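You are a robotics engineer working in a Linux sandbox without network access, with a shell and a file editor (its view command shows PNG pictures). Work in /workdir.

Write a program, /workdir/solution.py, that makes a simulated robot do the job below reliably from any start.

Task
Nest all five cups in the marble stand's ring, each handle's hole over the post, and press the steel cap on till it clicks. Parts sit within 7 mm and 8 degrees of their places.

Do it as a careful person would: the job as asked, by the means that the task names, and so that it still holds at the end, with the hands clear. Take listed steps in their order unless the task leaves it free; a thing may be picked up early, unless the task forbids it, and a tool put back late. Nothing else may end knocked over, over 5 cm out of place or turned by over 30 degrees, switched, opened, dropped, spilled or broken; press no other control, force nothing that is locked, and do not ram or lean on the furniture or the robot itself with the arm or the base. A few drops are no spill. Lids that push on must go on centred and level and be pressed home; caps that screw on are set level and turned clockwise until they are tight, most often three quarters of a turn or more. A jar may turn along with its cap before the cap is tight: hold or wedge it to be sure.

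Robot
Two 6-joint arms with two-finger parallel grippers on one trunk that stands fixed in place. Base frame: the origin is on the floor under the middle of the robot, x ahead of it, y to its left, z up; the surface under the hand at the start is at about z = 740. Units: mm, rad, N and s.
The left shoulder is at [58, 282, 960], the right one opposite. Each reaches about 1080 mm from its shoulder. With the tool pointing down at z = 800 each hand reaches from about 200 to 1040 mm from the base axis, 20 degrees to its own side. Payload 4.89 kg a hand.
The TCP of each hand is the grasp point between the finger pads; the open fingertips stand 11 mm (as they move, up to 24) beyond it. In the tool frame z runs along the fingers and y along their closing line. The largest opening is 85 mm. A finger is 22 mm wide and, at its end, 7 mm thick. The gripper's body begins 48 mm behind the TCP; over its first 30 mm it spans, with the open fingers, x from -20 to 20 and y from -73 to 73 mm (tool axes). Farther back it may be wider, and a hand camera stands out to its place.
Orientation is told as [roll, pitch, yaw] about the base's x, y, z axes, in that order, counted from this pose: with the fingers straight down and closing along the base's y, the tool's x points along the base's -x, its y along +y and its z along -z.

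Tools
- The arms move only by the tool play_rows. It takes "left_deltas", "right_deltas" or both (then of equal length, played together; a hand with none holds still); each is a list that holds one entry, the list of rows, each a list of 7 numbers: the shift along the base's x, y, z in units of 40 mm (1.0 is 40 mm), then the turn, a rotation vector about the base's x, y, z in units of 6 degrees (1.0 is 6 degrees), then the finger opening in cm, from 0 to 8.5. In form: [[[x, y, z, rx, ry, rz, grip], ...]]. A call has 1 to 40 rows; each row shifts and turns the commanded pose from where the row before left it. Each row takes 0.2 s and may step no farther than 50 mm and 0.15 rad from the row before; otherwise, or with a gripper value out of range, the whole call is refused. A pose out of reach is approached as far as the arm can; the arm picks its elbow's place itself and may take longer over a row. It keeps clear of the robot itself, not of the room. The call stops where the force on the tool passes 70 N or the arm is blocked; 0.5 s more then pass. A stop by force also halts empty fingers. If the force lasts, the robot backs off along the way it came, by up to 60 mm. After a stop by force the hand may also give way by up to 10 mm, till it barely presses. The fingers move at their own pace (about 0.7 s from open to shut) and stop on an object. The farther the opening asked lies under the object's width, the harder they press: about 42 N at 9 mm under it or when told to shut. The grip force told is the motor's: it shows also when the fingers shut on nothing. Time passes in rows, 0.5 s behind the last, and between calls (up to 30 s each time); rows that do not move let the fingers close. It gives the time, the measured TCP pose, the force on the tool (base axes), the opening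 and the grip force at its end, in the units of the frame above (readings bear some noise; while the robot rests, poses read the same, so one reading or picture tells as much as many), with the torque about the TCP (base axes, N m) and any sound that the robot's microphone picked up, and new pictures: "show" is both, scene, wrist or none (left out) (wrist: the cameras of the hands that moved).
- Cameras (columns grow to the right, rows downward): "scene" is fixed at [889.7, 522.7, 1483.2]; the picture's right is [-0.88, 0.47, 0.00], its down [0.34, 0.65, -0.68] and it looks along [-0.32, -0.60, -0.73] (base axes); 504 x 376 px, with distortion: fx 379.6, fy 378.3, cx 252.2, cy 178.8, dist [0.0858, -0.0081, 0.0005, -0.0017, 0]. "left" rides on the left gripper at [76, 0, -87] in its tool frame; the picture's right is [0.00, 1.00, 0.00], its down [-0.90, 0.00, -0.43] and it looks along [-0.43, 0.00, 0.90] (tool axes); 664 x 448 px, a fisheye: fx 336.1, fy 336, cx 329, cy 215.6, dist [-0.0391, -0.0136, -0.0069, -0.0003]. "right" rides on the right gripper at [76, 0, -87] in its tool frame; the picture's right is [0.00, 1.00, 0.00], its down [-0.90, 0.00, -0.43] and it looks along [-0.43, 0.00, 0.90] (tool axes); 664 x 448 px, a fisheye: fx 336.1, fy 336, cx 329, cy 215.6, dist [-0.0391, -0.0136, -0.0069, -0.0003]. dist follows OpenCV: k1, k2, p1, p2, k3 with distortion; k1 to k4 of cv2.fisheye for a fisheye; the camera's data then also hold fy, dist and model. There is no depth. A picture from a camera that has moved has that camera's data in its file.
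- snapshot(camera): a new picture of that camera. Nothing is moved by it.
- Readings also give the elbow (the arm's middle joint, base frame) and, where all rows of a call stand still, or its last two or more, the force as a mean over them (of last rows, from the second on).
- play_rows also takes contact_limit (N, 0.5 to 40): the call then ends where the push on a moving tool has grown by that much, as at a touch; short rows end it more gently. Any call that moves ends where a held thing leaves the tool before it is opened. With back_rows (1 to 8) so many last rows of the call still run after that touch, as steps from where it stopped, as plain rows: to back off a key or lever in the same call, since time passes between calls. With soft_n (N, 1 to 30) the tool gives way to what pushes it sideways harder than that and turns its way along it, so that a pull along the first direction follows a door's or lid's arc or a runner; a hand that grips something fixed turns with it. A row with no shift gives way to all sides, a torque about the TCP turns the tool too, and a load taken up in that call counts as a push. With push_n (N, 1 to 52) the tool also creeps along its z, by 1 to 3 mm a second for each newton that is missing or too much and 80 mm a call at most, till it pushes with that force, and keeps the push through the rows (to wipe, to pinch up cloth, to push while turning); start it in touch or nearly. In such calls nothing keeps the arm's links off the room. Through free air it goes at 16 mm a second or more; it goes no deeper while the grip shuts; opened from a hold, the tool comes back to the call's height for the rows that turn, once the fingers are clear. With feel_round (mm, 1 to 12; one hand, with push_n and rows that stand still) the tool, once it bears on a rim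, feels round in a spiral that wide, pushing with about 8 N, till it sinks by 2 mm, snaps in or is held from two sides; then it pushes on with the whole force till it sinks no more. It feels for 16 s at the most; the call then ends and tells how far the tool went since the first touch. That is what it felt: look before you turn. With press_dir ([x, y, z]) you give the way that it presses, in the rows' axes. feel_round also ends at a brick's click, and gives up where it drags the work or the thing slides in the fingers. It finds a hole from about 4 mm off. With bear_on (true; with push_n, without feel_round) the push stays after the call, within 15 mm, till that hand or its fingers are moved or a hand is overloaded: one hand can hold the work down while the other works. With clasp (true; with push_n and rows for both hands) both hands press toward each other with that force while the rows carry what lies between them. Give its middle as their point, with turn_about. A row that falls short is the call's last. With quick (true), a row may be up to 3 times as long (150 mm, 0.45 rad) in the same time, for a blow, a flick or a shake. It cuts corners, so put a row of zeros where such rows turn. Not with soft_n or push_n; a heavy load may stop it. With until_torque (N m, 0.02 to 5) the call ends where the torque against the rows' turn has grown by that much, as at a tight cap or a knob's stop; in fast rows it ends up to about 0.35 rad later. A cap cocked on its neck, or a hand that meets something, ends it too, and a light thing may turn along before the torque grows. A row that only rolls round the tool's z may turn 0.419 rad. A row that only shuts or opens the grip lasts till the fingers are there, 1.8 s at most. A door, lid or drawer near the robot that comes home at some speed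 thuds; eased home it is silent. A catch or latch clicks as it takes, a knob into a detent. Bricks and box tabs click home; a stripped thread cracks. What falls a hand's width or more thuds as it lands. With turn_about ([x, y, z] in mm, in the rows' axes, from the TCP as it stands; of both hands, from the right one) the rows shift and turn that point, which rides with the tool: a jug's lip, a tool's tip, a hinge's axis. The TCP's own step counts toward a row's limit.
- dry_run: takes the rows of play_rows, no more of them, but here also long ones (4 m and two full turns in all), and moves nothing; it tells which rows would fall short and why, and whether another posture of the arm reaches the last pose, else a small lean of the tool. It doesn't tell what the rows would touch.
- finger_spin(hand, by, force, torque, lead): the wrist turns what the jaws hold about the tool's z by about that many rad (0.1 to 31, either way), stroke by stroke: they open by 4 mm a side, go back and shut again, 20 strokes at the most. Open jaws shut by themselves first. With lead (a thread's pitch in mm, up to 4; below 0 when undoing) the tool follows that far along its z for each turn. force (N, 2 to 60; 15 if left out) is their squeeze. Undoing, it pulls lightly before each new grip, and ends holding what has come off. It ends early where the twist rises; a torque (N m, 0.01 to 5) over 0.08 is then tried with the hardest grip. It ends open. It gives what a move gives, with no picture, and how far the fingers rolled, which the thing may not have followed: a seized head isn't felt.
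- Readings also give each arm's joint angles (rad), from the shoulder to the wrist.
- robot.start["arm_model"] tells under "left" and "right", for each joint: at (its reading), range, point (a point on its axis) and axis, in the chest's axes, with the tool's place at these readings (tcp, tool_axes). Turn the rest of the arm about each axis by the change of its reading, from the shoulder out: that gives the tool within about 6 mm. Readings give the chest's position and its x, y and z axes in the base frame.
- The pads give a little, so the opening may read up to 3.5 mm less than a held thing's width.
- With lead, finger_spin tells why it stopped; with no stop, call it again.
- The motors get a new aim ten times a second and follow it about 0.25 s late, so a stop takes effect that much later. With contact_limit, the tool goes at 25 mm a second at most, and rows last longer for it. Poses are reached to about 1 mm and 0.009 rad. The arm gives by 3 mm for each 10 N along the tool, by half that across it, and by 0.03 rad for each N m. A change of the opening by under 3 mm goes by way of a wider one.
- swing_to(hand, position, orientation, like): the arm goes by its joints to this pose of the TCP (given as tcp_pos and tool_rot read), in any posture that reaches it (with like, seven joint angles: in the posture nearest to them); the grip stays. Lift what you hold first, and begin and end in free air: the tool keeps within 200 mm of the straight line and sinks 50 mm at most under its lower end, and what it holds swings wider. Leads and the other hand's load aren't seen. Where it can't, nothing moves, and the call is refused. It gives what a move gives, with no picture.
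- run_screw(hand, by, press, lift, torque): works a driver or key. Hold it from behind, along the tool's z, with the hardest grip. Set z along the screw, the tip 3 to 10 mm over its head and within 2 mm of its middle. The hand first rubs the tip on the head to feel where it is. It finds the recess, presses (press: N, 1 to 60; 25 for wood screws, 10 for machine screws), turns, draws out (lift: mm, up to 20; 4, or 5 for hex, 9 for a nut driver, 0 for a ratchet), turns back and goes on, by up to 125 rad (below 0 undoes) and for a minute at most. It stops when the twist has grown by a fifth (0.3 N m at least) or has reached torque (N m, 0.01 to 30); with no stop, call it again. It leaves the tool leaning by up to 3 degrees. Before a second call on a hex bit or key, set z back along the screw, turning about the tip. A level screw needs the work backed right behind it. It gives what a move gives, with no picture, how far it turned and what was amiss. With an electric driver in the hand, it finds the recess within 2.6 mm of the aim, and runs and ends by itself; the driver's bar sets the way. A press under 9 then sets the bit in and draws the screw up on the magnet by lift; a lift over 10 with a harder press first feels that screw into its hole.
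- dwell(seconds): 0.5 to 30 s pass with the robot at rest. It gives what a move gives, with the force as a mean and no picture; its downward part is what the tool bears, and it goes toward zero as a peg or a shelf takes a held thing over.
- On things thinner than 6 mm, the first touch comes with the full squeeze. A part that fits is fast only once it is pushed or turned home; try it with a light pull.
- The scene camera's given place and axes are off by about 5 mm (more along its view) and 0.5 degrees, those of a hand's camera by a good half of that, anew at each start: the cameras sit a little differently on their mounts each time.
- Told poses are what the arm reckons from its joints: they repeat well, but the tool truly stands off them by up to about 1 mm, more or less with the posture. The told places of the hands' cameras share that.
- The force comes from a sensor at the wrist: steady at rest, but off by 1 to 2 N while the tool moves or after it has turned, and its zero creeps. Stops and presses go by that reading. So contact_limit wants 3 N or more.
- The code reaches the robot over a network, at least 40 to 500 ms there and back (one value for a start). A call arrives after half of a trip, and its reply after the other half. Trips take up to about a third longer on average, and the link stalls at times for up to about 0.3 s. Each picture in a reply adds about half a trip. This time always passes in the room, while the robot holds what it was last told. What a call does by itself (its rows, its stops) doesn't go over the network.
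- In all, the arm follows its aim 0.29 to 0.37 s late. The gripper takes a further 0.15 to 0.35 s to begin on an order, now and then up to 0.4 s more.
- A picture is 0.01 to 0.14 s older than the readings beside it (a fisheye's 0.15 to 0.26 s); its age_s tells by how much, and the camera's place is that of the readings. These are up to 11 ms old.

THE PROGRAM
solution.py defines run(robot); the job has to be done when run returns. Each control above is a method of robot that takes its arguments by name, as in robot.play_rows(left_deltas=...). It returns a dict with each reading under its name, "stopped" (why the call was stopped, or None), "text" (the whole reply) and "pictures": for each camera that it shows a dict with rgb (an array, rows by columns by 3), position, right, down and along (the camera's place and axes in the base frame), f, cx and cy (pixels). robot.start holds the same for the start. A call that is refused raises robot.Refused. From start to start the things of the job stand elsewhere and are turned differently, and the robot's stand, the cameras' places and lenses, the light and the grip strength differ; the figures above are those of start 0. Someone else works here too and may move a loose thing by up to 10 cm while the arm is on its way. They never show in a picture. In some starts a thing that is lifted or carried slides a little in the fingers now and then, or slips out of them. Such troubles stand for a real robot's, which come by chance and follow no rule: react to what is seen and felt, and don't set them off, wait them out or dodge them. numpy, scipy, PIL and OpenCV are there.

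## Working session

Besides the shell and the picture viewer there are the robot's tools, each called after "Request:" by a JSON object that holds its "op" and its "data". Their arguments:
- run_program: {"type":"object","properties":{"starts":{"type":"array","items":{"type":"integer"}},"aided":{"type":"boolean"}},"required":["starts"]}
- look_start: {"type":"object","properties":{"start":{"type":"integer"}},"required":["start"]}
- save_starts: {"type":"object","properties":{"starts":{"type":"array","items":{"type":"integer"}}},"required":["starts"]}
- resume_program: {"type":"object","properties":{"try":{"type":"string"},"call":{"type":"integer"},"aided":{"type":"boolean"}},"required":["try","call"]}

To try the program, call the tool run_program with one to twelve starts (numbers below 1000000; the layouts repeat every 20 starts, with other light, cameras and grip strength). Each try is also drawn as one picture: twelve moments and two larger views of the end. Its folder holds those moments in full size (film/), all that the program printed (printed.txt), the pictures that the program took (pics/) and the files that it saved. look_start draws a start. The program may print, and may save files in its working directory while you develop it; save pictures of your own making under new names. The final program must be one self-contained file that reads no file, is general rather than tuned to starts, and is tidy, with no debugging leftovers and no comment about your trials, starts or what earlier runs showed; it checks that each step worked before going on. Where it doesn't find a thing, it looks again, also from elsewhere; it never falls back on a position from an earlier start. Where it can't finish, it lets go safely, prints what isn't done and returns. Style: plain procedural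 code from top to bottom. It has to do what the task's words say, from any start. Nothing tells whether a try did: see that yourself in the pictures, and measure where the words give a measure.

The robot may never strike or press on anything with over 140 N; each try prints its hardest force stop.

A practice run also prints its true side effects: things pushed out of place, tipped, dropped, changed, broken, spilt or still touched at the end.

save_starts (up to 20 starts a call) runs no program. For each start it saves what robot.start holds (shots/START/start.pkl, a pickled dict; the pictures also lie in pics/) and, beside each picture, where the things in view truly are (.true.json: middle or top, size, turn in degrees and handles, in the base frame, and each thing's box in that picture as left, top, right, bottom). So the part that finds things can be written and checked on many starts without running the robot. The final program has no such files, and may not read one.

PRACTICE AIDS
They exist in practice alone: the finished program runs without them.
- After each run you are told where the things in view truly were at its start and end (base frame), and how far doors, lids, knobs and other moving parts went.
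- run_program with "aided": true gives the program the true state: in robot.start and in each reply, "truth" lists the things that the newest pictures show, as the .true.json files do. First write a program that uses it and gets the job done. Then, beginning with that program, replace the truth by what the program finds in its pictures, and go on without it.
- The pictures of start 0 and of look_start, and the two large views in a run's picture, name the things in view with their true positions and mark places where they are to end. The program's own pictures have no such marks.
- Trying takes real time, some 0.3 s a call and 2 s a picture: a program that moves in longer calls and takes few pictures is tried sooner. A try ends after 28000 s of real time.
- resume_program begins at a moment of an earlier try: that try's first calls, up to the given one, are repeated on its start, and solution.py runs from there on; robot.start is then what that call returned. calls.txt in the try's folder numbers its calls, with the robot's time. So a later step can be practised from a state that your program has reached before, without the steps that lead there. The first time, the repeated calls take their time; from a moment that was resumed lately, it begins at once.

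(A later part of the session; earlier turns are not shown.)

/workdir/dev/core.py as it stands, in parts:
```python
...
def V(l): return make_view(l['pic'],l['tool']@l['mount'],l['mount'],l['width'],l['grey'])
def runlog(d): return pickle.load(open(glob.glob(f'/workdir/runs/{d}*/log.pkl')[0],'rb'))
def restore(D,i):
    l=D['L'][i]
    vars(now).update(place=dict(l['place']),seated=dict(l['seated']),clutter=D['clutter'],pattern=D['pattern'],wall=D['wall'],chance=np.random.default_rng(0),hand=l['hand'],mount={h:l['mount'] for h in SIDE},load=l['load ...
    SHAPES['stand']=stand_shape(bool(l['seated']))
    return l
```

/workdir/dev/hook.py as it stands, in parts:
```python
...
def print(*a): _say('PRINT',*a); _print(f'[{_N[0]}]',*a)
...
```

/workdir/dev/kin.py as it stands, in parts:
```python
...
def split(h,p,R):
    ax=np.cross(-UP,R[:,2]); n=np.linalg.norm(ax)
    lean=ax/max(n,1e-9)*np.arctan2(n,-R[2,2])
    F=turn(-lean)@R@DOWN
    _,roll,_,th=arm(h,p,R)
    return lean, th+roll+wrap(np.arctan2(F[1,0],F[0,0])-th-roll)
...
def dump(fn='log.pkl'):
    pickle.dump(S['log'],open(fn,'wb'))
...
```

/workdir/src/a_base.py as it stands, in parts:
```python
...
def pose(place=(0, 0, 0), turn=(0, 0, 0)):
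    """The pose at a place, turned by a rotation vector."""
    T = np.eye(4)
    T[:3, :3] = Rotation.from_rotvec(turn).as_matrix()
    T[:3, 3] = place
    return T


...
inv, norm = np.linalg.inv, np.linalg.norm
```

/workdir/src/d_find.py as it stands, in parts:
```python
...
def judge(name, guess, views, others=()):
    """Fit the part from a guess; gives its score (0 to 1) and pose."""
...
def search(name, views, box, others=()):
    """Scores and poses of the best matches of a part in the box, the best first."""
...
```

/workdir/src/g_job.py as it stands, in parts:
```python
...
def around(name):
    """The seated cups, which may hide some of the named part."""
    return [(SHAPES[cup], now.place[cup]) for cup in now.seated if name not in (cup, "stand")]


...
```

```bash
cd /workdir/runs; sed -n 14,26p 013_start62/log.txt | cut -c1-220; echo ...;  sed -n 36,400p 013_start62/log.txt | grep -v "match cap\|SURVEY\| hold \|misfit" | cut -c1-170 | head -120
```

```text
[43 t120]  follow black [8, 9, 10] True [0.78, 0.72] [866.5, -136.0, 790.5] h6.4 t0.3 ERR [-0.3, 0.9, -0.5] truth h6.0 t0
[45 t125]  follow black [8, 9, 10, 11] True [0.73, 0.72] [866.6, -136.1, 790.5] h6.4 t0.2 ERR [-0.3, 0.9, -0.4] truth h6.0 t0
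[48 t130] NEST
[51 t138]  hold 12 [0.69, 0.69, 0.69, 0.57] inhand [57.1, -0.2, -0.8] [0.4, 15.1, -0.1] ERR [-0.2, -0.1, -0.1] truth h-87.0 t1 rel [85.9, -125.1, 59.3]
[51 t138]  follow stand [12] True [0.62, 0.64] [728.4, 80.9, 758.2] h-86.9 t0.3 ERR [-0.1, -0.2, -0.4] truth h-87.0 t0
[53 t140]  hold 13 [0.58, 0.58, 0.46, 0.37] inhand [57.1, -0.2, -0.9] [0.6, 15.1, -0.1] ERR [-0.8, 0.3, -0.8] truth h-87.0 t0 rel [85.9, -0.6, 59.9]
[57 t145]   settle off [ 0.4 -1.1  0.4]
[59 t148]  hold 14 [0.63, 0.63, 0.47, 0.4] inhand [57.1, -0.1, -0.9] [0.5, 15.2, -0.1] ERR [-0.5, -0.3, -0.1] truth h-86.0 t1 rel [85.5, -0.0, 37.8]
[61 t149]    call right [731.5, 25.5, 831.3] F [-0.3, 0.1, -0.4] w 0.0 {'contact_limit': 4} ['stopped in row 15 (right hand): the held thing left the tool; the comm']
[61 t152] PRINT black: it slipped out of the fingers
[67 t166] match black [15, 16] 0.22 [728.7, 79.1, 791.0] h-87.5 t2.6 ERR [-0.9, -0.1, -14.0] truth h-87.0 t0 3s
[67 t166] SURVEY
[87 t206] sight black 2 [301.6, -181.6, 784.0] h94.0 t97.1 ERR [-453.8, -214.9, -7.1] truth h-87.0 t0 4s
...
[157 t398] match black [41, 42] 0.28 [729.0, 82.7, 752.5] h-71.0 t177.6 ERR [5.7, 3.1, -6.0] truth h-87.0 t0 4s
[177 t439] sight black 2 [301.5, -178.3, 780.7] h96.2 t96.9 ERR [-454.4, -214.8, -14.7] truth h-87.0 t0 7s
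[183 t463] match black [49, 50] 0.35 [168.1, -212.2, 776.9] h92.9 t97.4 ERR [-586.9, -243.8, -10.8] truth h-87.0 t0 4s
[190 t482] match black [51, 52] 0.38 [166.1, -327.9, 789.8] h-87.3 t86.5 ERR [-586.8, -405.5, -4.6] truth h-87.0 t0 8s
[192 t493] PRINT black: the arm did not get there
[200 t515] match black [53, 54] 0.25 [729.5, 78.7, 753.8] h-74.9 t177.9 ERR [4.7, 0.1, -3.3] truth h-87.0 t0 5s
[220 t556] sight black 3 [302.0, -178.3, 785.4] h94.2 t97.1 ERR [-453.4, -211.8, -6.2] truth h-87.0 t0 6s
[226 t579] match black [61, 62] 0.31 [168.5, -210.6, 778.2] h93.3 t97.0 ERR [-586.7, -242.6, -10.0] truth h-87.0 t0 5s
[233 t599] match black [63, 64] 0.31 [165.4, -312.2, 791.7] h-85.4 t84.0 ERR [-586.7, -388.4, -5.7] truth h-87.0 t0 6s
[235 t607] PRINT black: the arm did not get there
[243 t629] match black [65, 66] 0.23 [735.6, 96.5, 747.0] h-74.6 t161.7 ERR [8.7, 11.2, -18.8] truth h-87.0 t0 4s
[263 t669] sight black 1 [301.3, -182.5, 783.2] h94.8 t97.1 ERR [-454.2, -216.9, -9.6] truth h-87.0 t0 8s
[269 t695] match black [73, 74] 0.32 [160.4, -151.6, 783.7] h-93.7 t99.4 ERR [-594.8, -230.0, -2.9] truth h-87.0 t0 5s
[275 t714] PRINT black: the arm did not get there
[283 t736] match black [76, 77] 0.29 [749.4, 89.4, 784.9] h-73.8 t93.3 ERR [3.1, 4.7, -3.3] truth h-87.0 t0 4s
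[303 t777] sight black 3 [302.2, -178.8, 785.8] h94.1 t97.1 ERR [-453.2, -212.2, -5.7] truth h-87.0 t0 7s
[309 t801] match black [84, 85] 0.35 [168.2, -218.4, 778.4] h93.0 t97.3 ERR [-586.8, -250.2, -9.5] truth h-87.0 t0 5s
[316 t822] match black [86, 87] 0.38 [166.7, -331.6, 791.4] h-87.7 t86.7 ERR [-586.3, -409.9, -1.3] truth h-87.0 t0 5s
[318 t829] PRINT black: the arm did not get there
[326 t850] match black [88, 89] 0.26 [743.7, 84.4, 783.9] h-80.2 t84.1 ERR [-6.1, 3.9, -9.8] truth h-87.0 t0 3s
[346 t890] sight black 4 [301.8, -183.5, 783.1] h94.7 t97.0 ERR [-453.7, -217.9, -9.8] truth h-87.0 t0 4s
[352 t910] match black [96, 97] 0.31 [168.2, -223.5, 777.5] h93.1 t97.1 ERR [-586.9, -255.3, -10.6] truth h-87.0 t0 3s
[358 t926] PRINT black: the arm did not get there
[364 t941] match black [99, 100] 0.22 [783.5, 45.6, 783.4] h101.6 t88.1 ERR [25.3, 8.7, -7.9] truth h-87.0 t0 3s
[384 t983] sight black 3 [729.6, 78.3, 796.4] h-87.9 t7.2 ERR [-2.3, -4.1, -5.0] truth h-87.0 t0 4s
[390 t1002] match black [107, 108] 0.43 [728.9, 79.6, 800.0] h-87.0 t2.9 ERR [-0.6, -1.7, -2.7] truth h-87.0 t0 3s
[398 t1026] match black [109, 110] 0.33 [170.7, -61.2, 779.3] h-95.1 t100.5 ERR [-584.9, -138.8, -8.6] truth h-87.0 t0 3s
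[404 t1043] match black [111, 112] 0.25 [162.7, -208.9, 794.1] h88.9 t88.4 ERR [-590.9, -242.8, -1.5] truth h-87.0 t0 5s
[412 t1068] match black [113, 114] 0.13 [916.9, 656.1, 736.8] h76.4 t167.4 ERR [196.3, 627.7, -25.4] truth h-87.0 t0 2s
[432 t1108] sight black 3 [302.8, -270.0, 787.2] h94.0 t97.7 ERR [-452.6, -302.7, -2.6] truth h-87.0 t0 3s
[438 t1128] match black [121, 122] 0.32 [168.5, -288.9, 777.0] h93.1 t97.5 ERR [-586.6, -320.6, -10.9] truth h-87.0 t0 3s
[440 t1134] PRINT black: the arm did not get there
[448 t1158] match black [123, 124] 0.29 [687.2, 103.9, 781.5] h91.5 t99.4 ERR [-21.8, 72.7, -10.4] truth h-87.0 t0 2s
[454 t1172] match black [125, 126] 0.34 [730.9, 76.4, 795.7] h-87.2 t4.6 ERR [2.3, -5.1, -6.7] truth h-87.0 t0 2s
[460 t1186] match black [127, 128] 0.59 [729.1, 80.1, 803.1] h-87.0 t0.6 ERR [-0.4, -0.0, -1.0] truth h-87.0 t0 2s
[460 t1186]  follow stand [127, 128] True [0.5, 0.48] [728.5, 80.5, 757.9] h-87.0 t0.2 ERR [0.0, -0.5, -0.7] truth h-87.0 t0
[466 t1199] match blue [129, 130] 0.73 [893.2, 100.3, 785.1] h-67.8 t0.1 ERR [-0.2, -0.6, -0.9] truth h-68.0 t0 0s
[466 t1199] PLAN blue left size 14.0 seats True cost 1.3 lean 23/22 target [728.6, 80.4, 807.9] h-87.0 t0.2 0.3s
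[469 t1208]  follow blue [129, 130, 131] True [0.76, 0.75] [893.1, 100.2, 785.3] h-67.7 t0.2 ERR [-0.2, -0.6, -0.8] truth h-68.0 t0
[471 t1212]  follow blue [129, 130, 131, 132] True [0.67, 0.71] [893.2, 100.2, 785.5] h-67.7 t0.2 ERR [-0.1, -0.6, -0.6] truth h-68.0 t0
[474 t1217] NEST
[477 t1222]  follow stand [133] True [0.56, 0.57] [728.3, 79.9, 758.1] h-86.9 t0.2 ERR [-0.1, -1.1, -0.5] truth h-87.0 t0
[484 t1230]    call left [731.1, 25.9, 829.3] F [-0.1, 0.3, 0.1] w 14.0 {'contact_limit': 4} ['stopped in row 16 (left hand): the force on the tool changed by as muc']
[493 t1251] match blue [137, 138] 0.61 [729.1, 79.5, 807.1] h-87.4 t0.3 ERR [-0.7, -0.6, -0.8] truth h-87.0 t0 0s
[493 t1251]  follow stand [137, 138] True [0.56, 0.58] [728.2, 80.5, 758.0] h-87.0 t0.2 ERR [-0.3, -0.5, -0.6] truth h-87.0 t0
[499 t1265] match purple [139, 140] 0.70 [889.9, 294.7, 788.3] h-26.0 t7.6 ERR [-0.0, -0.9, -1.3] truth h-26.0 t8 0s
[499 t1265] PLAN purple left size 14.0 seats True cost 0.6 lean 16/22 target [728.3, 80.4, 812.0] h-87.0 t0.2 0.3s
[502 t1270]  follow purple [139, 140, 141] True [0.76, 0.7] [889.8, 294.8, 788.6] h-26.1 t7.7 ERR [-0.2, -1.0, -1.0] truth h-26.0 t8
[504 t1275]  follow purple [139, 140, 141, 142] True [0.67, 0.64] [889.9, 294.9, 789.0] h-26.1 t7.9 ERR [-0.2, -1.0, -0.6] truth h-26.0 t8
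[507 t1279] NEST
[510 t1285]  follow stand [143] True [0.58, 0.59] [728.3, 80.2, 758.1] h-86.8 t0.2 ERR [-0.1, -0.8, -0.5] truth h-87.0 t0
[517 t1294]    call left [732.1, 23.7, 832.9] F [0.4, 0.0, 0.1] w 14.0 {'contact_limit': 4} ['stopped in row 15 (left hand): the force on the tool changed by as muc']
[526 t1315] match purple [147, 148] 0.54 [729.2, 79.3, 811.0] h-87.4 t0.5 ERR [-0.2, -0.3, -0.8] truth h-87.0 t0 2s
[526 t1315]  follow stand [147, 148] True [0.56, 0.57] [728.3, 80.5, 757.7] h-87.0 t0.2 ERR [-0.2, -0.5, -0.9] truth h-87.0 t0
[534 t1338] match pink [149, 150] 0.64 [750.9, -153.1, 790.0] h112.2 t0.7 ERR [-0.5, 0.3, -0.6] truth h112.0 t0 0s
[534 t1338] PLAN pink right size 14.0 seats True cost 0.1 lean 1/0 target [728.4, 80.4, 815.7] h-87.0 t0.2 0.1s
[537 t1343]  follow pink [149, 150, 151] True [0.74, 0.7] [750.9, -153.0, 790.0] h112.2 t0.8 ERR [-0.6, 0.4, -0.6] truth h112.0 t0
[539 t1347]  follow pink [149, 150, 151, 152] True [0.7, 0.71] [750.9, -152.9, 790.0] h112.2 t0.4 ERR [-0.6, 0.4, -0.7] truth h112.0 t0
[542 t1352] NEST
[546 t1365]  follow stand [153] True [0.53, 0.55] [727.8, 81.1, 758.0] h-86.7 t0.1 ERR [-0.5, 0.1, -0.6] truth h-87.0 t0
[554 t1375]    call right [731.2, 20.7, 834.8] F [-0.4, -0.2, 1.4] w 14.0 {'contact_limit': 4} ['stopped in row 14 (right hand): the force on the tool changed by as mu']
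[563 t1395] match pink [157, 158] 0.62 [729.0, 80.0, 815.2] h-87.4 t0.5 ERR [-0.4, 0.1, -0.5] truth h-87.0 t0 0s
[563 t1395]  follow stand [157, 158] True [0.49, 0.55] [728.2, 81.3, 758.2] h-86.9 t0.1 ERR [-0.2, 0.3, -0.3] truth h-87.0 t0
[571 t1416] match white [159, 160] 0.53 [666.9, 144.0, 757.8] h8.1 t91.6 ERR [-1.0, -0.8, -0.3] truth h9.0 t90 2s
[571 t1416] PLAN white left size 36.0 seats False cost 12.6 lean 7/5 target [460.1, 31.5, 760.2] h-120.0 t90.0 0.2s
[575 t1434]  follow white [159, 160, 161] True [0.47, 0.52] [667.5, 143.9, 757.9] h9.2 t90.9 ERR [-0.8, -0.2, 0.8] truth h9.0 t90
[577 t1438]  follow white [159, 160, 161, 162] True [0.44, 0.49] [667.6, 143.7, 758.1] h9.2 t89.9 ERR [-0.7, -0.4, 0.3] truth h9.0 t90
[580 t1443] SET_DOWN
[582 t1444]    call left [494.4, 27.3, 857.8] F [2.4, 0.6, 0.3] w 0.0 {} ['stopped in row 29 (left hand): the held thing left the tool; the comma']
[582 t1450] PRINT white: it slipped out of the fingers
[588 t1462] match white [163, 164] 0.59 [549.5, 23.5, 758.2] h-64.1 t88.4 ERR [0.1, -0.3, -0.2] truth h-64.0 t90 1s
[594 t1476] match white [165, 166] 0.55 [549.7, 23.5, 758.3] h-63.9 t88.4 ERR [0.4, -0.1, -0.5] truth h-64.0 t90 2s
[594 t1476] PLAN white left size 36.0 seats False cost 12.6 lean 6/5 target [499.9, 8.5, 760.2] h60.0 t90.0 0.2s
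[597 t1487]  follow white [165, 166, 167] True [0.61, 0.55] [549.9, 23.5, 757.8] h-63.9 t89.4 ERR [0.6, -0.3, -0.4] truth h-64.0 t90
[599 t1492]  follow white [165, 166, 167, 168] True [0.65, 0.54] [549.9, 23.5, 757.9] h-63.9 t89.6 ERR [0.6, -0.2, -0.2] truth h-64.0 t90
[602 t1496] SET_DOWN
[605 t1504]    call left [478.1, 22.6, 769.1] F [0.2, 0.4, 0.6] w 35.6 {'contact_limit': 4} ['stopped in row 19 (left hand): the force on the tool changed by as muc']
[613 t1525] match white [169, 170] 0.49 [500.9, 10.6, 757.5] h59.8 t90.8 ERR [-1.4, -0.2, 0.3] truth h59.0 t90 1s
[613 t1525] PLAN white left size 36.0 seats False cost 12.6 lean 5/5 target [499.9, 8.5, 760.2] h60.0 t90.0 0.2s
[616 t1535]  follow white [169, 170, 171] True [0.57, 0.54] [500.9, 10.7, 757.4] h59.7 t91.2 ERR [-1.4, -0.1, 0.5] truth h59.0 t90
[618 t1539]  follow white [169, 170, 171, 172] True [0.64, 0.53] [500.9, 10.8, 757.9] h59.8 t91.4 ERR [-1.3, -0.0, 0.8] truth h59.0 t90
[621 t1544] SET_DOWN
[624 t1547]    call left [477.4, 23.0, 770.8] F [0.5, -0.3, 0.6] w 36.0 {'contact_limit': 4} ['stopped in row 18 (left hand): the force on the tool changed by as muc']
[632 t1567] match white [173, 174] 0.51 [500.2, 8.4, 757.6] h60.0 t90.4 ERR [-0.3, 0.6, 0.3] truth h60.0 t90 1s
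[632 t1567] PLAN white left size 36.0 seats False cost 12.6 lean 5/5 target [499.9, 31.5, 760.2] h120.0 t90.0 0.2s
[635 t1578]  follow white [173, 174, 175] True [0.59, 0.55] [500.1, 8.4, 757.5] h60.0 t91.0 ERR [-0.4, 0.6, 0.5] truth h60.0 t90
[637 t1582]  follow white [173, 174, 175, 176] True [0.62, 0.55] [500.0, 8.4, 757.8] h59.9 t91.4 ERR [-0.4, 0.6, 0.8] truth h60.0 t90
[640 t1587] SET_DOWN
[641 t1587]    call left [477.4, 22.8, 840.2] F [-0.1, 0.0, -0.9] w 0.0 {} ['stopped in row 2 (left hand): the held thing left the tool; the comman']
[641 t1590] PRINT white: it slipped out of the fingers
[647 t1603] match white [177, 178] 0.48 [485.4, 24.0, 758.1] h60.3 t89.3 ERR [-0.4, 0.1, 0.1] truth h60.0 t90 1s
[667 t1644] sight white 4 [484.9, 24.2, 757.7] h60.4 t91.4 ERR [-0.9, 0.4, 1.3] truth h60.0 t90 13s
[673 t1672] match white [185, 186] 0.46 [486.0, 24.7, 761.7] h59.5 t81.5 ERR [0.8, 0.1, -1.0] truth h60.0 t90 2s
[679 t1688] match white [187, 188] 0.28 [151.6, -37.5, 757.1] h94.5 t102.6 ERR [-358.7, -69.7, -4.2] truth h60.0 t90 3s
[687 t1710] match white [189, 190] 0.08 [183.9, 154.9, 746.2] h98.2 t165.7 ERR [-303.2, 128.4, 7.7] truth h60.0 t90 1s
[693 t1723] match white [191, 192] 0.08 [223.4, 265.5, 784.5] h103.1 t10.1 ERR [-270.5, 229.9, 1.2] truth h60.0 t90 1s
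[713 t1760] sight white 4 [486.4, 20.9, 757.8] h59.2 t84.6 ERR [1.1, -3.9, -5.7] truth h60.0 t90 12s
[719 t1788] match white [199, 200] 0.56 [485.2, 24.1, 758.2] h60.1 t89.9 ERR [-0.4, 0.2, 0.6] truth h60.0 t90 2s
[719 t1788] PLAN white left size 36.0 seats False cost 12.5 lean 5/5 target [468.5, 0.1, 760.2] h-30.0 t90.0 0.2s
[724 t1805]  follow white [199, 200, 201] True [0.57, 0.57] [485.1, 24.0, 758.2] h60.2 t90.4 ERR [-0.5, 0.2, 0.6] truth h60.0 t90
[726 t1809]  follow white [199, 200, 201, 202] True [0.66, 0.57] [485.0, 23.9, 758.2] h60.1 t90.7 ERR [-0.6, 0.1, 0.8] truth h60.0 t90
[729 t1814] SET_DOWN
[732 t1820]    call left [484.8, 22.0, 799.2] F [1.3, 0.2, 7.4] w 0.0 {'contact_limit': 4} ['stopped in row 10 (left hand): the force on the tool changed by as muc']
[732 t1823] PRINT white: it slipped out of the fingers
[733 t1823]    call left [482.7, 23.3, 818.2] F [-0.1, 0.2, -0.4] w 0.0 {} ['stopped in row 3 (left hand): the held thing left the tool; the comman']
[733 t1824] PRINT white: stopped in row 3 (left hand): the held thing left the tool; the commanded pose is now the measured one
[739 t1836] match white [203, 204] 0.57 [457.6, -17.4, 756.6] h-32.0 t92.2 ERR [-0.2, -0.5, -0.4] truth h-32.0 t90 2s
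[739 t1836] PLAN white right size 36.0 seats False cost 12.6 lean 6/5 target [420.1, -68.5, 760.2] h-120.0 t90.0 0.2s
[744 t1851]  follow white [203, 204, 205] True [0.56, 0.51] [457.8, -17.2, 758.1] h-31.6 t90.0 ERR [-0.1, 0.0, 0.2] truth h-32.0 t90
[746 t1856]  follow white [203, 204, 205, 206] True [0.53, 0.52] [457.9, -17.2, 758.9] h-31.6 t89.0 ERR [-0.0, 0.1, 0.5] truth h-32.0 t90
[749 t1861] SET_DOWN
[752 t1867]    call right [443.9, -82.4, 771.2] F [0.6, 0.2, 0.4] w 36.0 {'contact_limit': 4} ['stopped in row 18 (right hand): the force on the tool changed by as mu']
[760 t1888] match white [207, 208] 0.50 [420.2, -67.9, 758.5] h-119.4 t89.6 ERR [0.2, -0.1, 0.6] truth h-120.0 t90 2s
[760 t1888] PLAN white right size 36.0 seats False cost 12.6 lean 5/5 target [463.0, -80.0, 760.2] h90.0 t90.0 0.2s
[764 t1906]  follow white [207, 208, 209] True [0.66, 0.54] [420.4, -67.9, 758.0] h-119.3 t90.4 ERR [0.4, -0.1, 0.6] truth h-120.0 t90
[766 t1911]  follow white [207, 208, 209, 210] True [0.59, 0.53] [420.4, -68.0, 757.9] h-119.4 t90.7 ERR [0.4, -0.1, 0.6] truth h-120.0 t90
[769 t1916] SET_DOWN
[772 t1925]    call right [435.2, -78.0, 771.2] F [0.1, 0.0, 0.2] w 36.0 {'contact_limit': 4} ['stopped in row 18 (right hand): the force on the tool changed by as mu']
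[780 t1944] match white [211, 212] 0.52 [462.7, -78.6, 758.0] h90.2 t90.4 ERR [-1.4, 0.2, 0.5] truth h90.0 t90 2s
[780 t1944] PLAN white right size 36.0 seats False cost 12.6 lean 5/5 target [559.9, -48.5, 760.2] h120.0 t90.0 0.2s
```

```bash
cd /workdir/runs; ls 013_start63; grep -n -A3 "56[6-9]\.\|57[0-3]\." 013_start63/calls.txt | cut -c1-330 | head -20
```

```text
calls.txt
film
film.png
log.pkl
log.txt
pics
printed.txt
solution.py
236:236 567.0 s play_rows
237:237 567.9 s play_rows
238:238 568.9 s play_rows
239:239 569.8 s play_rows
240:240 570.7 s play_rows
241:241 571.7 s play_rows
242:242 572.6 s play_rows
243:243 573.5 s play_rows
244-244 574.5 s play_rows
245-245 575.4 s play_rows
246-246 576.3 s play_rows
```

```bash
cd /workdir/runs; grep -c "slipped" 013_start*/log.txt; n=$(grep -n "PLAN cap" 013_start62/log.txt | head -1 | cut -d: -f1); sed -n "$n,\$p" 013_start62/log.txt | grep -v "SURVEY\|sight\|misfit" | cut -c1-200 | awk '!/match cap/ || /0\.[45][0-9] \[/' | head -70
```

```text
013_start61/log.txt:0
013_start62/log.txt:7
013_start63/log.txt:2
013_start65/log.txt:3
013_start66/log.txt:0
013_start67/log.txt:0
013_start68/log.txt:0
013_start71/log.txt:2
013_start77/log.txt:0
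013_start80/log.txt:1
[977 t2406] PLAN cap left size 23.2 seats True cost 0.0 lean 1/0 target [732.7, -4.6, 848.1] h-86.9 t0.1 0.2s
[980 t2413]  follow cap [257, 258, 259, 260] True [0.37, 0.53] [618.7, 93.3, 763.0] h-153.4 t0.8 ERR [-0.5, -0.7, -1.0] truth h19.0 t0
[982 t2418]  follow cap [257, 258, 259, 260, 261] True [0.49, 0.51] [618.7, 93.4, 763.0] h-153.4 t0.6 ERR [-0.4, -0.6, -1.0] truth h19.0 t0
[985 t2422] PUT_CAP_ON
[988 t2429]  hold 262 [0.55, 0.33, 0.42, 0.44] inhand [0.8, -0.1, 7.7] [0.1, 1.0, 0.1] ERR [-0.6, 0.9, 0.4] truth h85.0 t1 rel [-0.8, -0.3, 37.3]
[988 t2429]  follow stand [262] True [0.56, 0.57] [728.3, 80.7, 758.2] h-86.9 t0.1 ERR [-0.2, -0.3, -0.3] truth h-87.0 t0
[990 t2432]  hold 263 [0.53, 0.46, 0.27, 0.36] inhand [0.9, -0.0, 7.8] [-0.1, 0.7, 0.1] ERR [-0.9, 0.7, -0.1] truth h85.0 t1 rel [0.2, 0.1, -5.2]
[993 t2436]    call left [727.3, -5.2, 855.4] F [0.4, -0.3, 0.2] w 23.2 {'push_n': 10, 'feel_round': 4, 'press_dir': [0, 0, -1]} ['stopped in row 4 (left hand): it sank and bears again, or is held fro
[994 t2444]  hold 264 [0.62, 0.36, 0.45, 0.47] inhand [0.7, -0.0, 7.1] [-0.3, -0.9, 0.1] ERR [-0.6, 1.1, 0.3] truth h81.0 t3 rel [-0.2, -5.4, -23.8]
[994 t2444] PRINT cap: it does not go onto the post
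[994 t2444] SET_DOWN
[998 t2452]    call left [521.0, 120.0, 771.2] F [0.3, -0.3, 0.0] w 23.2 {'contact_limit': 4} ['stopped in row 18 (left hand): the force on the tool changed by as muc']
[1010 t2485] match cap [265, 266, 267] 0.51 [520.9, 119.8, 762.5] h-9.0 t0.2 ERR [-0.1, -0.2, -1.5] truth h168.0 t0 1s
[1010 t2485] PLAN cap left size 23.2 seats True cost 0.0 lean 0/0 target [733.0, -5.1, 848.1] h-86.9 t0.1 0.2s
[1013 t2490]  follow cap [265, 266, 267, 268] True [0.5, 0.53] [521.0, 119.8, 762.5] h-101.0 t0.1 ERR [-0.1, -0.2, -1.5] truth h168.0 t0
[1015 t2495]  follow cap [265, 266, 267, 268, 269] True [0.59, 0.53] [521.1, 119.8, 762.5] h-101.0 t0.3 ERR [0.0, -0.2, -1.5] truth h168.0 t0
[1018 t2500] PUT_CAP_ON
[1021 t2505]  hold 270 [0.54, 0.36, 0.41, 0.29] inhand [0.1, 0.2, 8.0] [0.2, 0.2, 0.1] ERR [-0.4, -0.0, -0.8] truth h-178.0 t0 rel [-0.1, 0.5, 37.1]
[1021 t2505]  follow stand [270] True [0.25, 0.27] [727.7, 79.4, 758.0] h-86.4 t0.1 ERR [2.5, -0.6, -0.5] truth h-89.0 t0
[1023 t2508]  hold 271 [0.62, 0.49, 0.45, 0.26] inhand [0.4, 0.1, 7.8] [0.3, 0.0, 0.1] ERR [-0.4, 1.0, 0.4] truth h-178.0 t1 rel [-0.4, -0.5, -4.5]
[1028 t2513]    call left [732.6, -6.3, 867.1] F [0.3, 0.1, 0.4] w 23.6 {'contact_limit': 4} ['stopped in row 5 (left hand): the force on the tool changed by as much']
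[1029 t2514]    call left [727.6, -6.2, 854.4] F [0.7, 0.7, 1.8] w 23.6 {'push_n': 10, 'feel_round': 4, 'press_dir': [0, 0, -1]} ['heard: snap', 'stopped in row 4 (left hand): it sank and bears again,
[1030 t2523]  hold 272 [0.68, 0.45, 0.21, 0.29] inhand [0.5, 0.1, 7.2] [0.3, 0.9, 0.1] ERR [-0.3, 0.4, 0.2] truth h-178.0 t0 rel [-1.2, -5.3, -24.7]
[1030 t2523] PRINT cap: it does not go onto the post
[1030 t2523] SET_DOWN
[1031 t2523]    call left [727.6, -6.0, 872.0] F [0.1, 0.2, -0.8] w 23.6 {} ['heard: pop']
[1034 t2531]    call left [521.4, 20.6, 771.6] F [0.4, -0.5, 0.0] w 23.6 {'contact_limit': 4} ['stopped in row 18 (left hand): the force on the tool changed by as muc']
[1046 t2565] match cap [273, 274, 275] 0.55 [522.1, 20.3, 762.6] h-0.1 t1.0 ERR [-0.1, -0.8, -1.4] truth h-92.0 t0 2s
[1046 t2565] PLAN cap left size 23.2 seats True cost 0.0 lean 1/0 target [733.1, -6.4, 847.8] h-86.4 t0.1 0.3s
[1049 t2574]  follow cap [273, 274, 275, 276] True [0.46, 0.52] [522.3, 20.4, 762.5] h-157.1 t1.4 ERR [0.0, -0.7, -1.5] truth h-92.0 t0
[1051 t2578]  follow cap [273, 274, 275, 276, 277] True [0.61, 0.53] [522.1, 20.5, 762.5] h-157.1 t1.0 ERR [0.0, -0.7, -1.5] truth h-92.0 t0
[1054 t2583] PUT_CAP_ON
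[1057 t2590]  hold 278 [0.56, 0.34, 0.4, 0.45] inhand [1.4, -0.3, 7.9] [-0.2, 1.5, -0.2] ERR [-1.0, 0.4, -0.1] truth h-21.0 t1 rel [-1.1, 0.0, 37.1]
[1057 t2590]  follow stand [278] False 0.21 [727.7, 79.4, 758.0] h-86.4 t0.1 ERR [2.5, -0.6, -0.5] truth h-89.0 t0
[1057 t2590] PRINT cap: the stand is no longer where it was
[1057 t2590] SET_DOWN
[1060 t2592]    call left [531.5, 19.4, 877.2] F [-2.8, -0.8, -0.6] w 0.0 {} ['stopped in row 20 (left hand): the held thing left the tool; the comma']
[1060 t2597] PRINT cap: it slipped out of the fingers
[1066 t2611] match stand [279, 280] 0.52 [726.1, 79.4, 758.0] h-89.1 t0.1 ERR [-0.5, -0.7, -0.5] truth h-89.0 t0 0s
[1066 t2611]  follow stand [279, 280] True [0.54, 0.55] [726.1, 79.4, 758.0] h-89.1 t0.1 ERR [-0.5, -0.7, -0.5] truth h-89.0 t0
[1165 t2856] PRINT cap: the arm did not get there
[1336 t3294] match cap [359, 360, 361] 0.45 [743.0, -729.7, 756.8] h-105.1 t79.8 ERR [317.6, -849.9, 2.7] truth h105.0 t90 3s
[1363 t3366] PRINT the cap is nowhere to be seen
[1365 t3376] PRINT Not done: cap
```

```bash
cd /workdir/runs; n=$(grep -n "PLAN cap" 013_start61/log.txt | head -1 | cut -d: -f1); sed -n "$n,\$p" 013_start61/log.txt | grep -v "SURVEY\|sight\|misfit" | cut -c1-200 | awk '!/match cap/ || /0\.[45][0-9] \[/' | head -50; grep PRINT 013_start6[17]/log.txt | cut -c1-150 | grep -v "cap:"
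```

```text
[318 t787] PLAN cap left size 23.2 seats True cost 0.0 lean 0/0 target [793.5, 88.5, 848.5] h80.8 t0.3 0.2s
[324 t807]  follow cap [87, 88, 89, 90] False 0.28 [553.8, 66.0, 762.8] h10.8 t0.2 ERR [-0.2, 0.1, -1.2] truth h152.0 t0
[324 t807] PRINT cap: it is no longer where it was
[334 t833] match cap [91, 92, 93] 0.49 [553.9, 65.5, 763.9] h11.0 t0.8 ERR [-0.3, -0.6, -0.1] truth h152.0 t0 1s
[396 t987] match cap [109, 110, 111] 0.40 [553.9, 65.4, 763.9] h-0.6 t0.6 ERR [-0.2, -0.6, -0.1] truth h152.0 t0 1s
[407 t1019] match cap [112, 113, 114] 0.53 [553.4, 65.7, 763.6] h-0.4 t0.7 ERR [-0.5, -0.3, -0.4] truth h152.0 t0 1s
[407 t1019] PLAN cap left size 23.2 seats True cost 0.0 lean 1/0 target [793.5, 88.5, 848.5] h80.8 t0.3 0.2s
[412 t1034]  follow cap [112, 113, 114, 115] True [0.43, 0.53] [553.3, 65.6, 763.6] h-67.7 t0.7 ERR [-0.5, -0.3, -0.4] truth h152.0 t0
[414 t1039]  follow cap [112, 113, 114, 115, 116] True [0.43, 0.49] [553.5, 65.7, 763.5] h-67.8 t0.3 ERR [-0.4, -0.2, -0.5] truth h152.0 t0
[417 t1044] PUT_CAP_ON
[420 t1054]  hold 117 [0.54, 0.53, 0.33, 0.47] inhand [0.8, -0.1, 8.0] [0.3, 0.3, -0.1] ERR [0.3, 0.1, -0.4] truth h-59.0 t1 rel [-0.7, -0.0, 36.1]
[420 t1054]  follow stand [117] True [0.53, 0.55] [779.8, 3.6, 759.1] h80.9 t0.2 ERR [0.2, -0.6, 0.5] truth h81.0 t0
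[422 t1057]  hold 118 [0.51, 0.35, 0.4, 0.29] inhand [1.0, -0.1, 7.7] [0.5, 0.5, -0.1] ERR [0.1, -0.9, 0.1] truth h-59.0 t1 rel [-0.8, 0.2, -4.6]
[426 t1062]    call left [792.0, 95.7, 854.9] F [2.7, 3.0, -1.9] w 23.1 {'push_n': 10, 'feel_round': 4, 'press_dir': [0, 0, -1]} ['heard: snap', 'stopped in row 4 (left hand): it sank and bears again,
[427 t1071]  hold 119 [0.39, 0.2, 0.16, 0.4] inhand [1.3, -0.1, 7.5] [0.2, -0.0, -0.1] ERR [-0.2, -0.6, 0.4] truth h-58.0 t0 rel [5.4, 2.6, -25.2]
[427 t1071] PRINT cap: it does not go onto the post
[427 t1071] SET_DOWN
[428 t1071]    call left [791.2, 94.0, 873.0] F [0.0, 0.7, -1.3] w 23.1 {} ['heard: pop']
[431 t1079]    call left [581.4, 0.6, 772.0] F [0.0, -0.4, 0.7] w 23.1 {'contact_limit': 4} ['stopped in row 18 (left hand): the force on the tool changed by as muc']
[442 t1107] match cap [120, 121, 122] 0.53 [580.1, 0.4, 763.7] h0.7 t0.6 ERR [-1.0, -0.6, -0.3] truth h-138.0 t0 1s
[442 t1107] PLAN cap left size 23.2 seats True cost 0.0 lean 1/0 target [793.5, 88.7, 848.7] h80.9 t0.2 0.2s
[446 t1126]  follow cap [120, 121, 122, 123] True [0.47, 0.53] [580.1, 0.3, 763.6] h110.3 t0.5 ERR [-1.0, -0.7, -0.4] truth h-138.0 t0
[448 t1131]  follow cap [120, 121, 122, 123, 124] True [0.48, 0.49] [580.3, 0.5, 763.6] h110.3 t0.6 ERR [-0.8, -0.7, -0.4] truth h-138.0 t0
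[451 t1136] PUT_CAP_ON
[454 t1141]  hold 125 [0.57, 0.57, 0.39, 0.54] inhand [-0.4, 0.1, 8.0] [0.1, 0.5, -0.1] ERR [-0.5, -0.9, 0.2] truth h-167.0 t0 rel [-0.9, -0.2, 36.5]
[454 t1141]  follow stand [125] False 0.27 [779.8, 3.6, 759.1] h80.9 t0.2 ERR [4.2, -6.6, 0.5] truth h79.0 t0
[454 t1141] PRINT cap: the stand is no longer where it was
[454 t1141] SET_DOWN
[459 t1154]    call left [580.6, -0.2, 772.4] F [-0.2, 0.9, 0.9] w 23.5 {'contact_limit': 4} ['stopped in row 18 (left hand): the force on the tool changed by as muc']
[467 t1174] match stand [126, 127] 0.42 [774.3, 9.6, 758.7] h78.8 t0.3 ERR [-0.3, -0.8, 0.1] truth h79.0 t0 2s
[467 t1174]  follow stand [126, 127] True [0.48, 0.48] [774.3, 9.6, 758.8] h78.8 t0.3 ERR [-0.3, -0.8, 0.1] truth h79.0 t0
[476 t1197] match cap [128, 129, 130] 0.50 [580.6, -1.4, 763.7] h-90.1 t1.0 ERR [-0.6, -0.4, -0.3] truth h21.0 t0 1s
[476 t1197] PLAN cap left size 23.2 seats True cost 0.0 lean 1/0 target [790.9, 94.2, 848.3] h78.8 t0.3 0.2s
[480 t1216]  follow cap [128, 129, 130, 131] True [0.45, 0.51] [580.6, -1.5, 763.5] h95.4 t0.8 ERR [-0.6, -0.5, -0.5] truth h21.0 t0
[482 t1221]  follow cap [128, 129, 130, 131, 132] True [0.44, 0.49] [580.6, -1.4, 763.7] h95.5 t0.7 ERR [-0.5, -0.4, -0.3] truth h21.0 t0
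[485 t1226] PUT_CAP_ON
[488 t1232]  hold 133 [0.54, 0.33, 0.36, 0.38] inhand [0.4, 0.4, 7.8] [0.7, 0.3, 0.2] ERR [-0.5, -0.0, 0.7] truth h4.0 t1 rel [-0.5, -0.9, 37.4]
[488 t1232]  follow stand [133] True [0.51, 0.53] [774.4, 9.7, 759.2] h78.9 t0.3 ERR [-0.2, -0.6, 0.6] truth h79.0 t0
[490 t1234]  hold 134 [0.49, 0.15, 0.41, 0.38] inhand [0.4, 0.3, 7.8] [1.4, 0.2, 0.2] ERR [0.2, -0.1, 0.2] truth h4.0 t0 rel [-0.4, -0.6, -5.6]
[494 t1239]   settle off [-0.7  0.5  0.2]
[496 t1242]    call left [791.5, 94.4, 856.3] F [-3.7, -2.1, 1.4] w 22.8 {'push_n': 10, 'feel_round': 4, 'press_dir': [0, 0, -1]} ['stopped in row 4 (left hand): it sank and bears again, or is held fr
[497 t1249]  hold 135 [0.46, 0.15, 0.35, 0.17] inhand [0.4, 0.2, 7.8] [1.1, -0.8, 0.2] ERR [0.2, -0.5, 0.5] truth h4.0 t2 rel [0.6, -0.3, -24.3]
[508 t1274] match cap [136, 137, 138] 0.47 [791.4, 94.3, 847.7] h79.1 t1.0 ERR [0.2, -0.9, -0.3] truth h4.0 t0 2s
[637 t1618] match cap [175, 176, 177] 0.40 [797.5, -39.5, 756.0] h97.6 t77.6 ERR [9.6, -145.8, -82.6] truth h4.0 t0 4s
[646 t1643] match cap [178, 179, 180] 0.40 [741.3, 53.7, 755.9] h-28.5 t75.9 ERR [-59.4, -34.8, -83.0] truth h4.0 t0 2s
[677 t1719] PRINT cap: the arm did not get there
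[688 t1749] match cap [190, 191, 192] 0.41 [790.9, 94.3, 847.8] h78.8 t0.2 ERR [-0.2, -0.7, -0.2] truth h4.0 t0 2s
[843 t2178] PRINT the cap is nowhere to be seen
[845 t2190] PRINT Not done: cap
013_start61/log.txt:[843 t2178] PRINT the cap is nowhere to be seen
013_start61/log.txt:[845 t2190] PRINT Not done: cap
013_start67/log.txt:[1776 t4234] PRINT the cap is nowhere to be seen
013_start67/log.txt:[1778 t4242] PRINT Not done: cap
```

```bash
cd /workdir; for r in runs/01[123]_*; do if [ -f $r/log.txt ]; then echo == $r; grep -A12 PUT_CAP_ON $r/log.txt | grep "call\|misfit\|PRESS" | head -8 | cut -c1-330; fi; done
```

```text
== runs/011_start100
== runs/011_start120
== runs/011_start60
== runs/011_start80
== runs/012_start60
== runs/012_start80
== runs/013_start61
[426 t1062]    call left [792.0, 95.7, 854.9] F [2.7, 3.0, -1.9] w 23.1 {'push_n': 10, 'feel_round': 4, 'press_dir': [0, 0, -1]} ['heard: snap', 'stopped in row 4 (left hand): it sank and bears again, or is held from two sides; the commanded pose is now the measured one']
[427 t1071]  misfit cap [ 6.   5.9 -1.2]
[428 t1071]    call left [791.2, 94.0, 873.0] F [0.0, 0.7, -1.3] w 23.1 {} ['heard: pop']
[431 t1079]    call left [581.4, 0.6, 772.0] F [0.0, -0.4, 0.7] w 23.1 {'contact_limit': 4} ['stopped in row 18 (left hand): the force on the tool changed by as muc']
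[442 t1107]  misfit cap [230.9 230.7 -85.5]
[459 t1154]    call left [580.6, -0.2, 772.4] F [-0.2, 0.9, 0.9] w 23.5 {'contact_limit': 4} ['stopped in row 18 (left hand): the force on the tool changed by as muc']
[476 t1197]  misfit cap [231.2 230.9 -85. ]
[496 t1242]    call left [791.5, 94.4, 856.3] F [-3.7, -2.1, 1.4] w 22.8 {'push_n': 10, 'feel_round': 4, 'press_dir': [0, 0, -1]} ['stopped in row 4 (left hand): it sank and bears again, or is held from two sides; the commanded pose is now the measured one']
== runs/013_start62
[993 t2436]    call left [727.3, -5.2, 855.4] F [0.4, -0.3, 0.2] w 23.2 {'push_n': 10, 'feel_round': 4, 'press_dir': [0, 0, -1]} ['stopped in row 4 (left hand): it sank and bears again, or is held from two sides; the commanded pose is now the measured one']
[994 t2444]  misfit cap [5.4 5.8 0.2]
[998 t2452]    call left [521.0, 120.0, 771.2] F [0.3, -0.3, 0.0] w 23.2 {'contact_limit': 4} ['stopped in row 18 (left hand): the force on the tool changed by as muc']
[1010 t2485]  misfit cap [246.  246.1 -85.8]
[1028 t2513]    call left [732.6, -6.3, 867.1] F [0.3, 0.1, 0.4] w 23.6 {'contact_limit': 4} ['stopped in row 5 (left hand): the force on the tool changed by as much']
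[1029 t2514]    call left [727.6, -6.2, 854.4] F [0.7, 0.7, 1.8] w 23.6 {'push_n': 10, 'feel_round': 4, 'press_dir': [0, 0, -1]} ['heard: snap', 'stopped in row 4 (left hand): it sank and bears again, or is held from two sides; the commanded pose is now the measured one']
[1030 t2523]  misfit cap [ 5.4  5.4 -0.7]
[1031 t2523]    call left [727.6, -6.0, 872.0] F [0.1, 0.2, -0.8] w 23.6 {} ['heard: pop']
== runs/013_start63
== runs/013_start65
[435 t1011]    call left [535.3, 106.2, 878.2] F [0.2, 0.1, -0.3] w 0.0 {} ['stopped in row 1 (left hand): the held thing left the tool; the comman']
[475 t1107]  misfit cap [378.6 379.  -86.9]
[492 t1151]    call left [895.2, 21.5, 854.3] F [-0.2, -0.6, -0.3] w 23.3 {'push_n': 10, 'feel_round': 4, 'press_dir': [0, 0, -1]} ['stopped in row 4 (left hand): it sank and bears again, or is held from two sides; the commanded pose is now the measured one']
[493 t1160]  misfit cap [ 0.7  0.2 -1.3]
== runs/013_start66
== runs/013_start67
== runs/013_start68
[463 t1338]    call right [779.5, 95.4, 853.7] F [0.6, 0.6, 0.5] w 23.1 {'push_n': 10, 'feel_round': 4, 'press_dir': [0, 0, -1]} ['heard: snap', 'stopped in row 4 (right hand): it sank and bears again, or is held from two sides; the commanded pose is now the measured one']
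[464 t1342]  misfit cap [ 0.7  1.1 -1.6]
== runs/013_start71
== runs/013_start77
== runs/013_start80
[350 t926]    call right [506.8, -52.5, 856.2] F [-0.4, 0.4, 0.6] w 24.0 {'contact_limit': 4} ['stopped in row 10 (right hand): the force on the tool changed by as mu']
[351 t929]    call right [506.7, -51.3, 854.6] F [-0.3, 0.5, 0.6] w 23.6 {'push_n': 10, 'feel_round': 4, 'press_dir': [0, 0, -1]} ['heard: snap', 'stopped in row 4 (right hand): it sank and bears again, or is held from two sides; the commanded pose is now the measured one']
[352 t936]  misfit cap [ 1.   1.2 -0.4]
[363 t961]  misfit cap [ 0.3  0.2 -2.5]
```

```bash
cd /workdir; for r in runs/01[012]_*; do echo == $r; ls $r | tr '\n' ' '; echo; grep -i -B8 -A6 "snap" $r/printed.txt | cut -c1-200 | tail -22; done | head -120
```

```text
== runs/010_start60
calls.txt film film.png log.pkl log.txt pics printed.txt solution.py 
== runs/011_start100
calls.txt film film.png log.txt pics printed.txt solution.py 
== runs/011_start120
calls.txt film film.png log.txt pics printed.txt solution.py 
== runs/011_start60
calls.txt film film.png log.txt pics printed.txt solution.py 
== runs/011_start80
calls.txt film film.png log.txt pics printed.txt solution.py 
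== runs/012_start60
calls.txt film film.png log.txt pics printed.txt solution.py 
== runs/012_start80
calls.txt film film.png log.txt pics printed.txt solution.py 
```

```bash
cd /workdir; for r in runs/010_start60 runs/011_start{100,120,60,80} runs/012*; do echo == $r;  grep -i -B5 -A3 "snap" $r/log.txt | cut -c1-170 | tail -12; done | head -100
```

```text
== runs/010_start60
== runs/011_start100
== runs/011_start120
== runs/011_start60
== runs/011_start80
== runs/012_start60
== runs/012_start80
```

```bash
cd /workdir; grep -il "snap" -r runs --include=*.txt; for f in $(grep -il "snap" -r runs --include=*.txt | grep -v 013_ | head -6); do echo == $f; grep -i -B8 -A3 "snap" $f | cut -c1-220 | tail -14; done
```

```text
runs/005_start4/printed.txt
runs/013_start68/log.txt
runs/013_start80/log.txt
runs/013_start62/log.txt
runs/013_start61/log.txt
== runs/005_start4/printed.txt
push 160.3 [734.1, -60.1, 867.7] [0.002, -0.004, -0.004] F [-1.0, -0.3, 6.5] T [-0.07, 0.1, 0.02] w 23.1 20.8 []
['time: 160.3'] 0.0, 1.0]]
push 162.6 [734.7, -59.9, 867.0] [0.002, -0.009, -0.003] F [-0.5, -1.0, 15.2] T [-0.15, 0.1, 0.02] w 23.1 20.9 []
['time: 162.6'] 0.0, 1.0]]
push 165.0 [734.1, -58.2, 849.5] [0.007, -0.009, -0.002] F [-3.1, 4.5, 16.1] T [-0.08, -0.04, 0.03] w 22.8 20.9 []
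['time: 165.0'] 04, 0.0001, 1.0]]
push 167.4 [734.8, -57.8, 833.9] [0.016, -0.012, -0.003] F [-6.7, 4.6, 32.1] T [0.07, 0.07, 0.01] w 22.8 21.2 []
['time: 167.4'] 09, 0.0001, 1.0]]
heard: snap
push 169.8 [734.9, -57.5, 833.4] [0.025, -0.014, -0.004] F [-7.0, 3.1, 43.3] T [0.36, 0.27, 0.0] w 22.8 20.8 []
['time: 169.8'] 12, 0.0001, 1.0]]
open 173.3 [735.4, -57.9, 834.6] [0.024, -0.012, -0.003] F [-0.3, 1.0, 0.1] T [-0.16, -0.01, 0.0] w 44.8 0.1 []
```

```bash
cd /workdir; cat > dev/t31.py <<'E'
# collect cap candidates of all close triplets
exec(open('/workdir/dev/core.py').read())
import re
from multiprocessing import Pool
def job(run):
    D=runlog(run); out=[]; seen=[]
    for line in open(f'/workdir/runs/{run}/log.txt'):
        m=re.search(r'match cap \[([\d, ]+)\] ([\d.]+) \[([-\d., ]+)\].*ERR \[([-\d., ]+)\]',line)
        if not m: continue
        ids=eval('['+m[1]+']'); p=np.array(eval('['+m[3]+']')); err=norm(eval('['+m[4]+']'))
        if err>5 and sum(norm(p-q)<20 for q in seen)>=2: continue
        seen.append(p)
        l=restore(D,ids[-1]); ls=[D['L'][i] for i in ids]; vs=[V(x) for x in ls]
        tr=l['truth'].get('cap'); 
        found=search('cap',vs,(p[0]-120,p[0]+120,p[1]-120,p[1]+120),around('cap'))
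        if err<5 and p[2]>800: found.append(judge('cap',pose(p),vs,around('cap')))
        out.append(dict(run=run,ls=[{k:x[k] for k in ('pic','tool','mount','width','grey')} for x in ls],truth=tr,found=found,others=around('cap'),ids=ids))
    return out
if __name__=='__main__':
    runs=[r.split('/')[-1] for r in sorted(glob.glob('/workdir/runs/013_*'))]
    with Pool(2) as P: res=sum(P.map(job,runs,1),[])
    pickle.dump(res,open('/workdir/dev/caps.pkl','wb')); print(len(res))
E
time OMP_NUM_THREADS=1 OPENBLAS_NUM_THREADS=1 python dev/t31.py
```

```text
182
real	2m52.812s
user	4m47.334s
sys	0m16.315s
```

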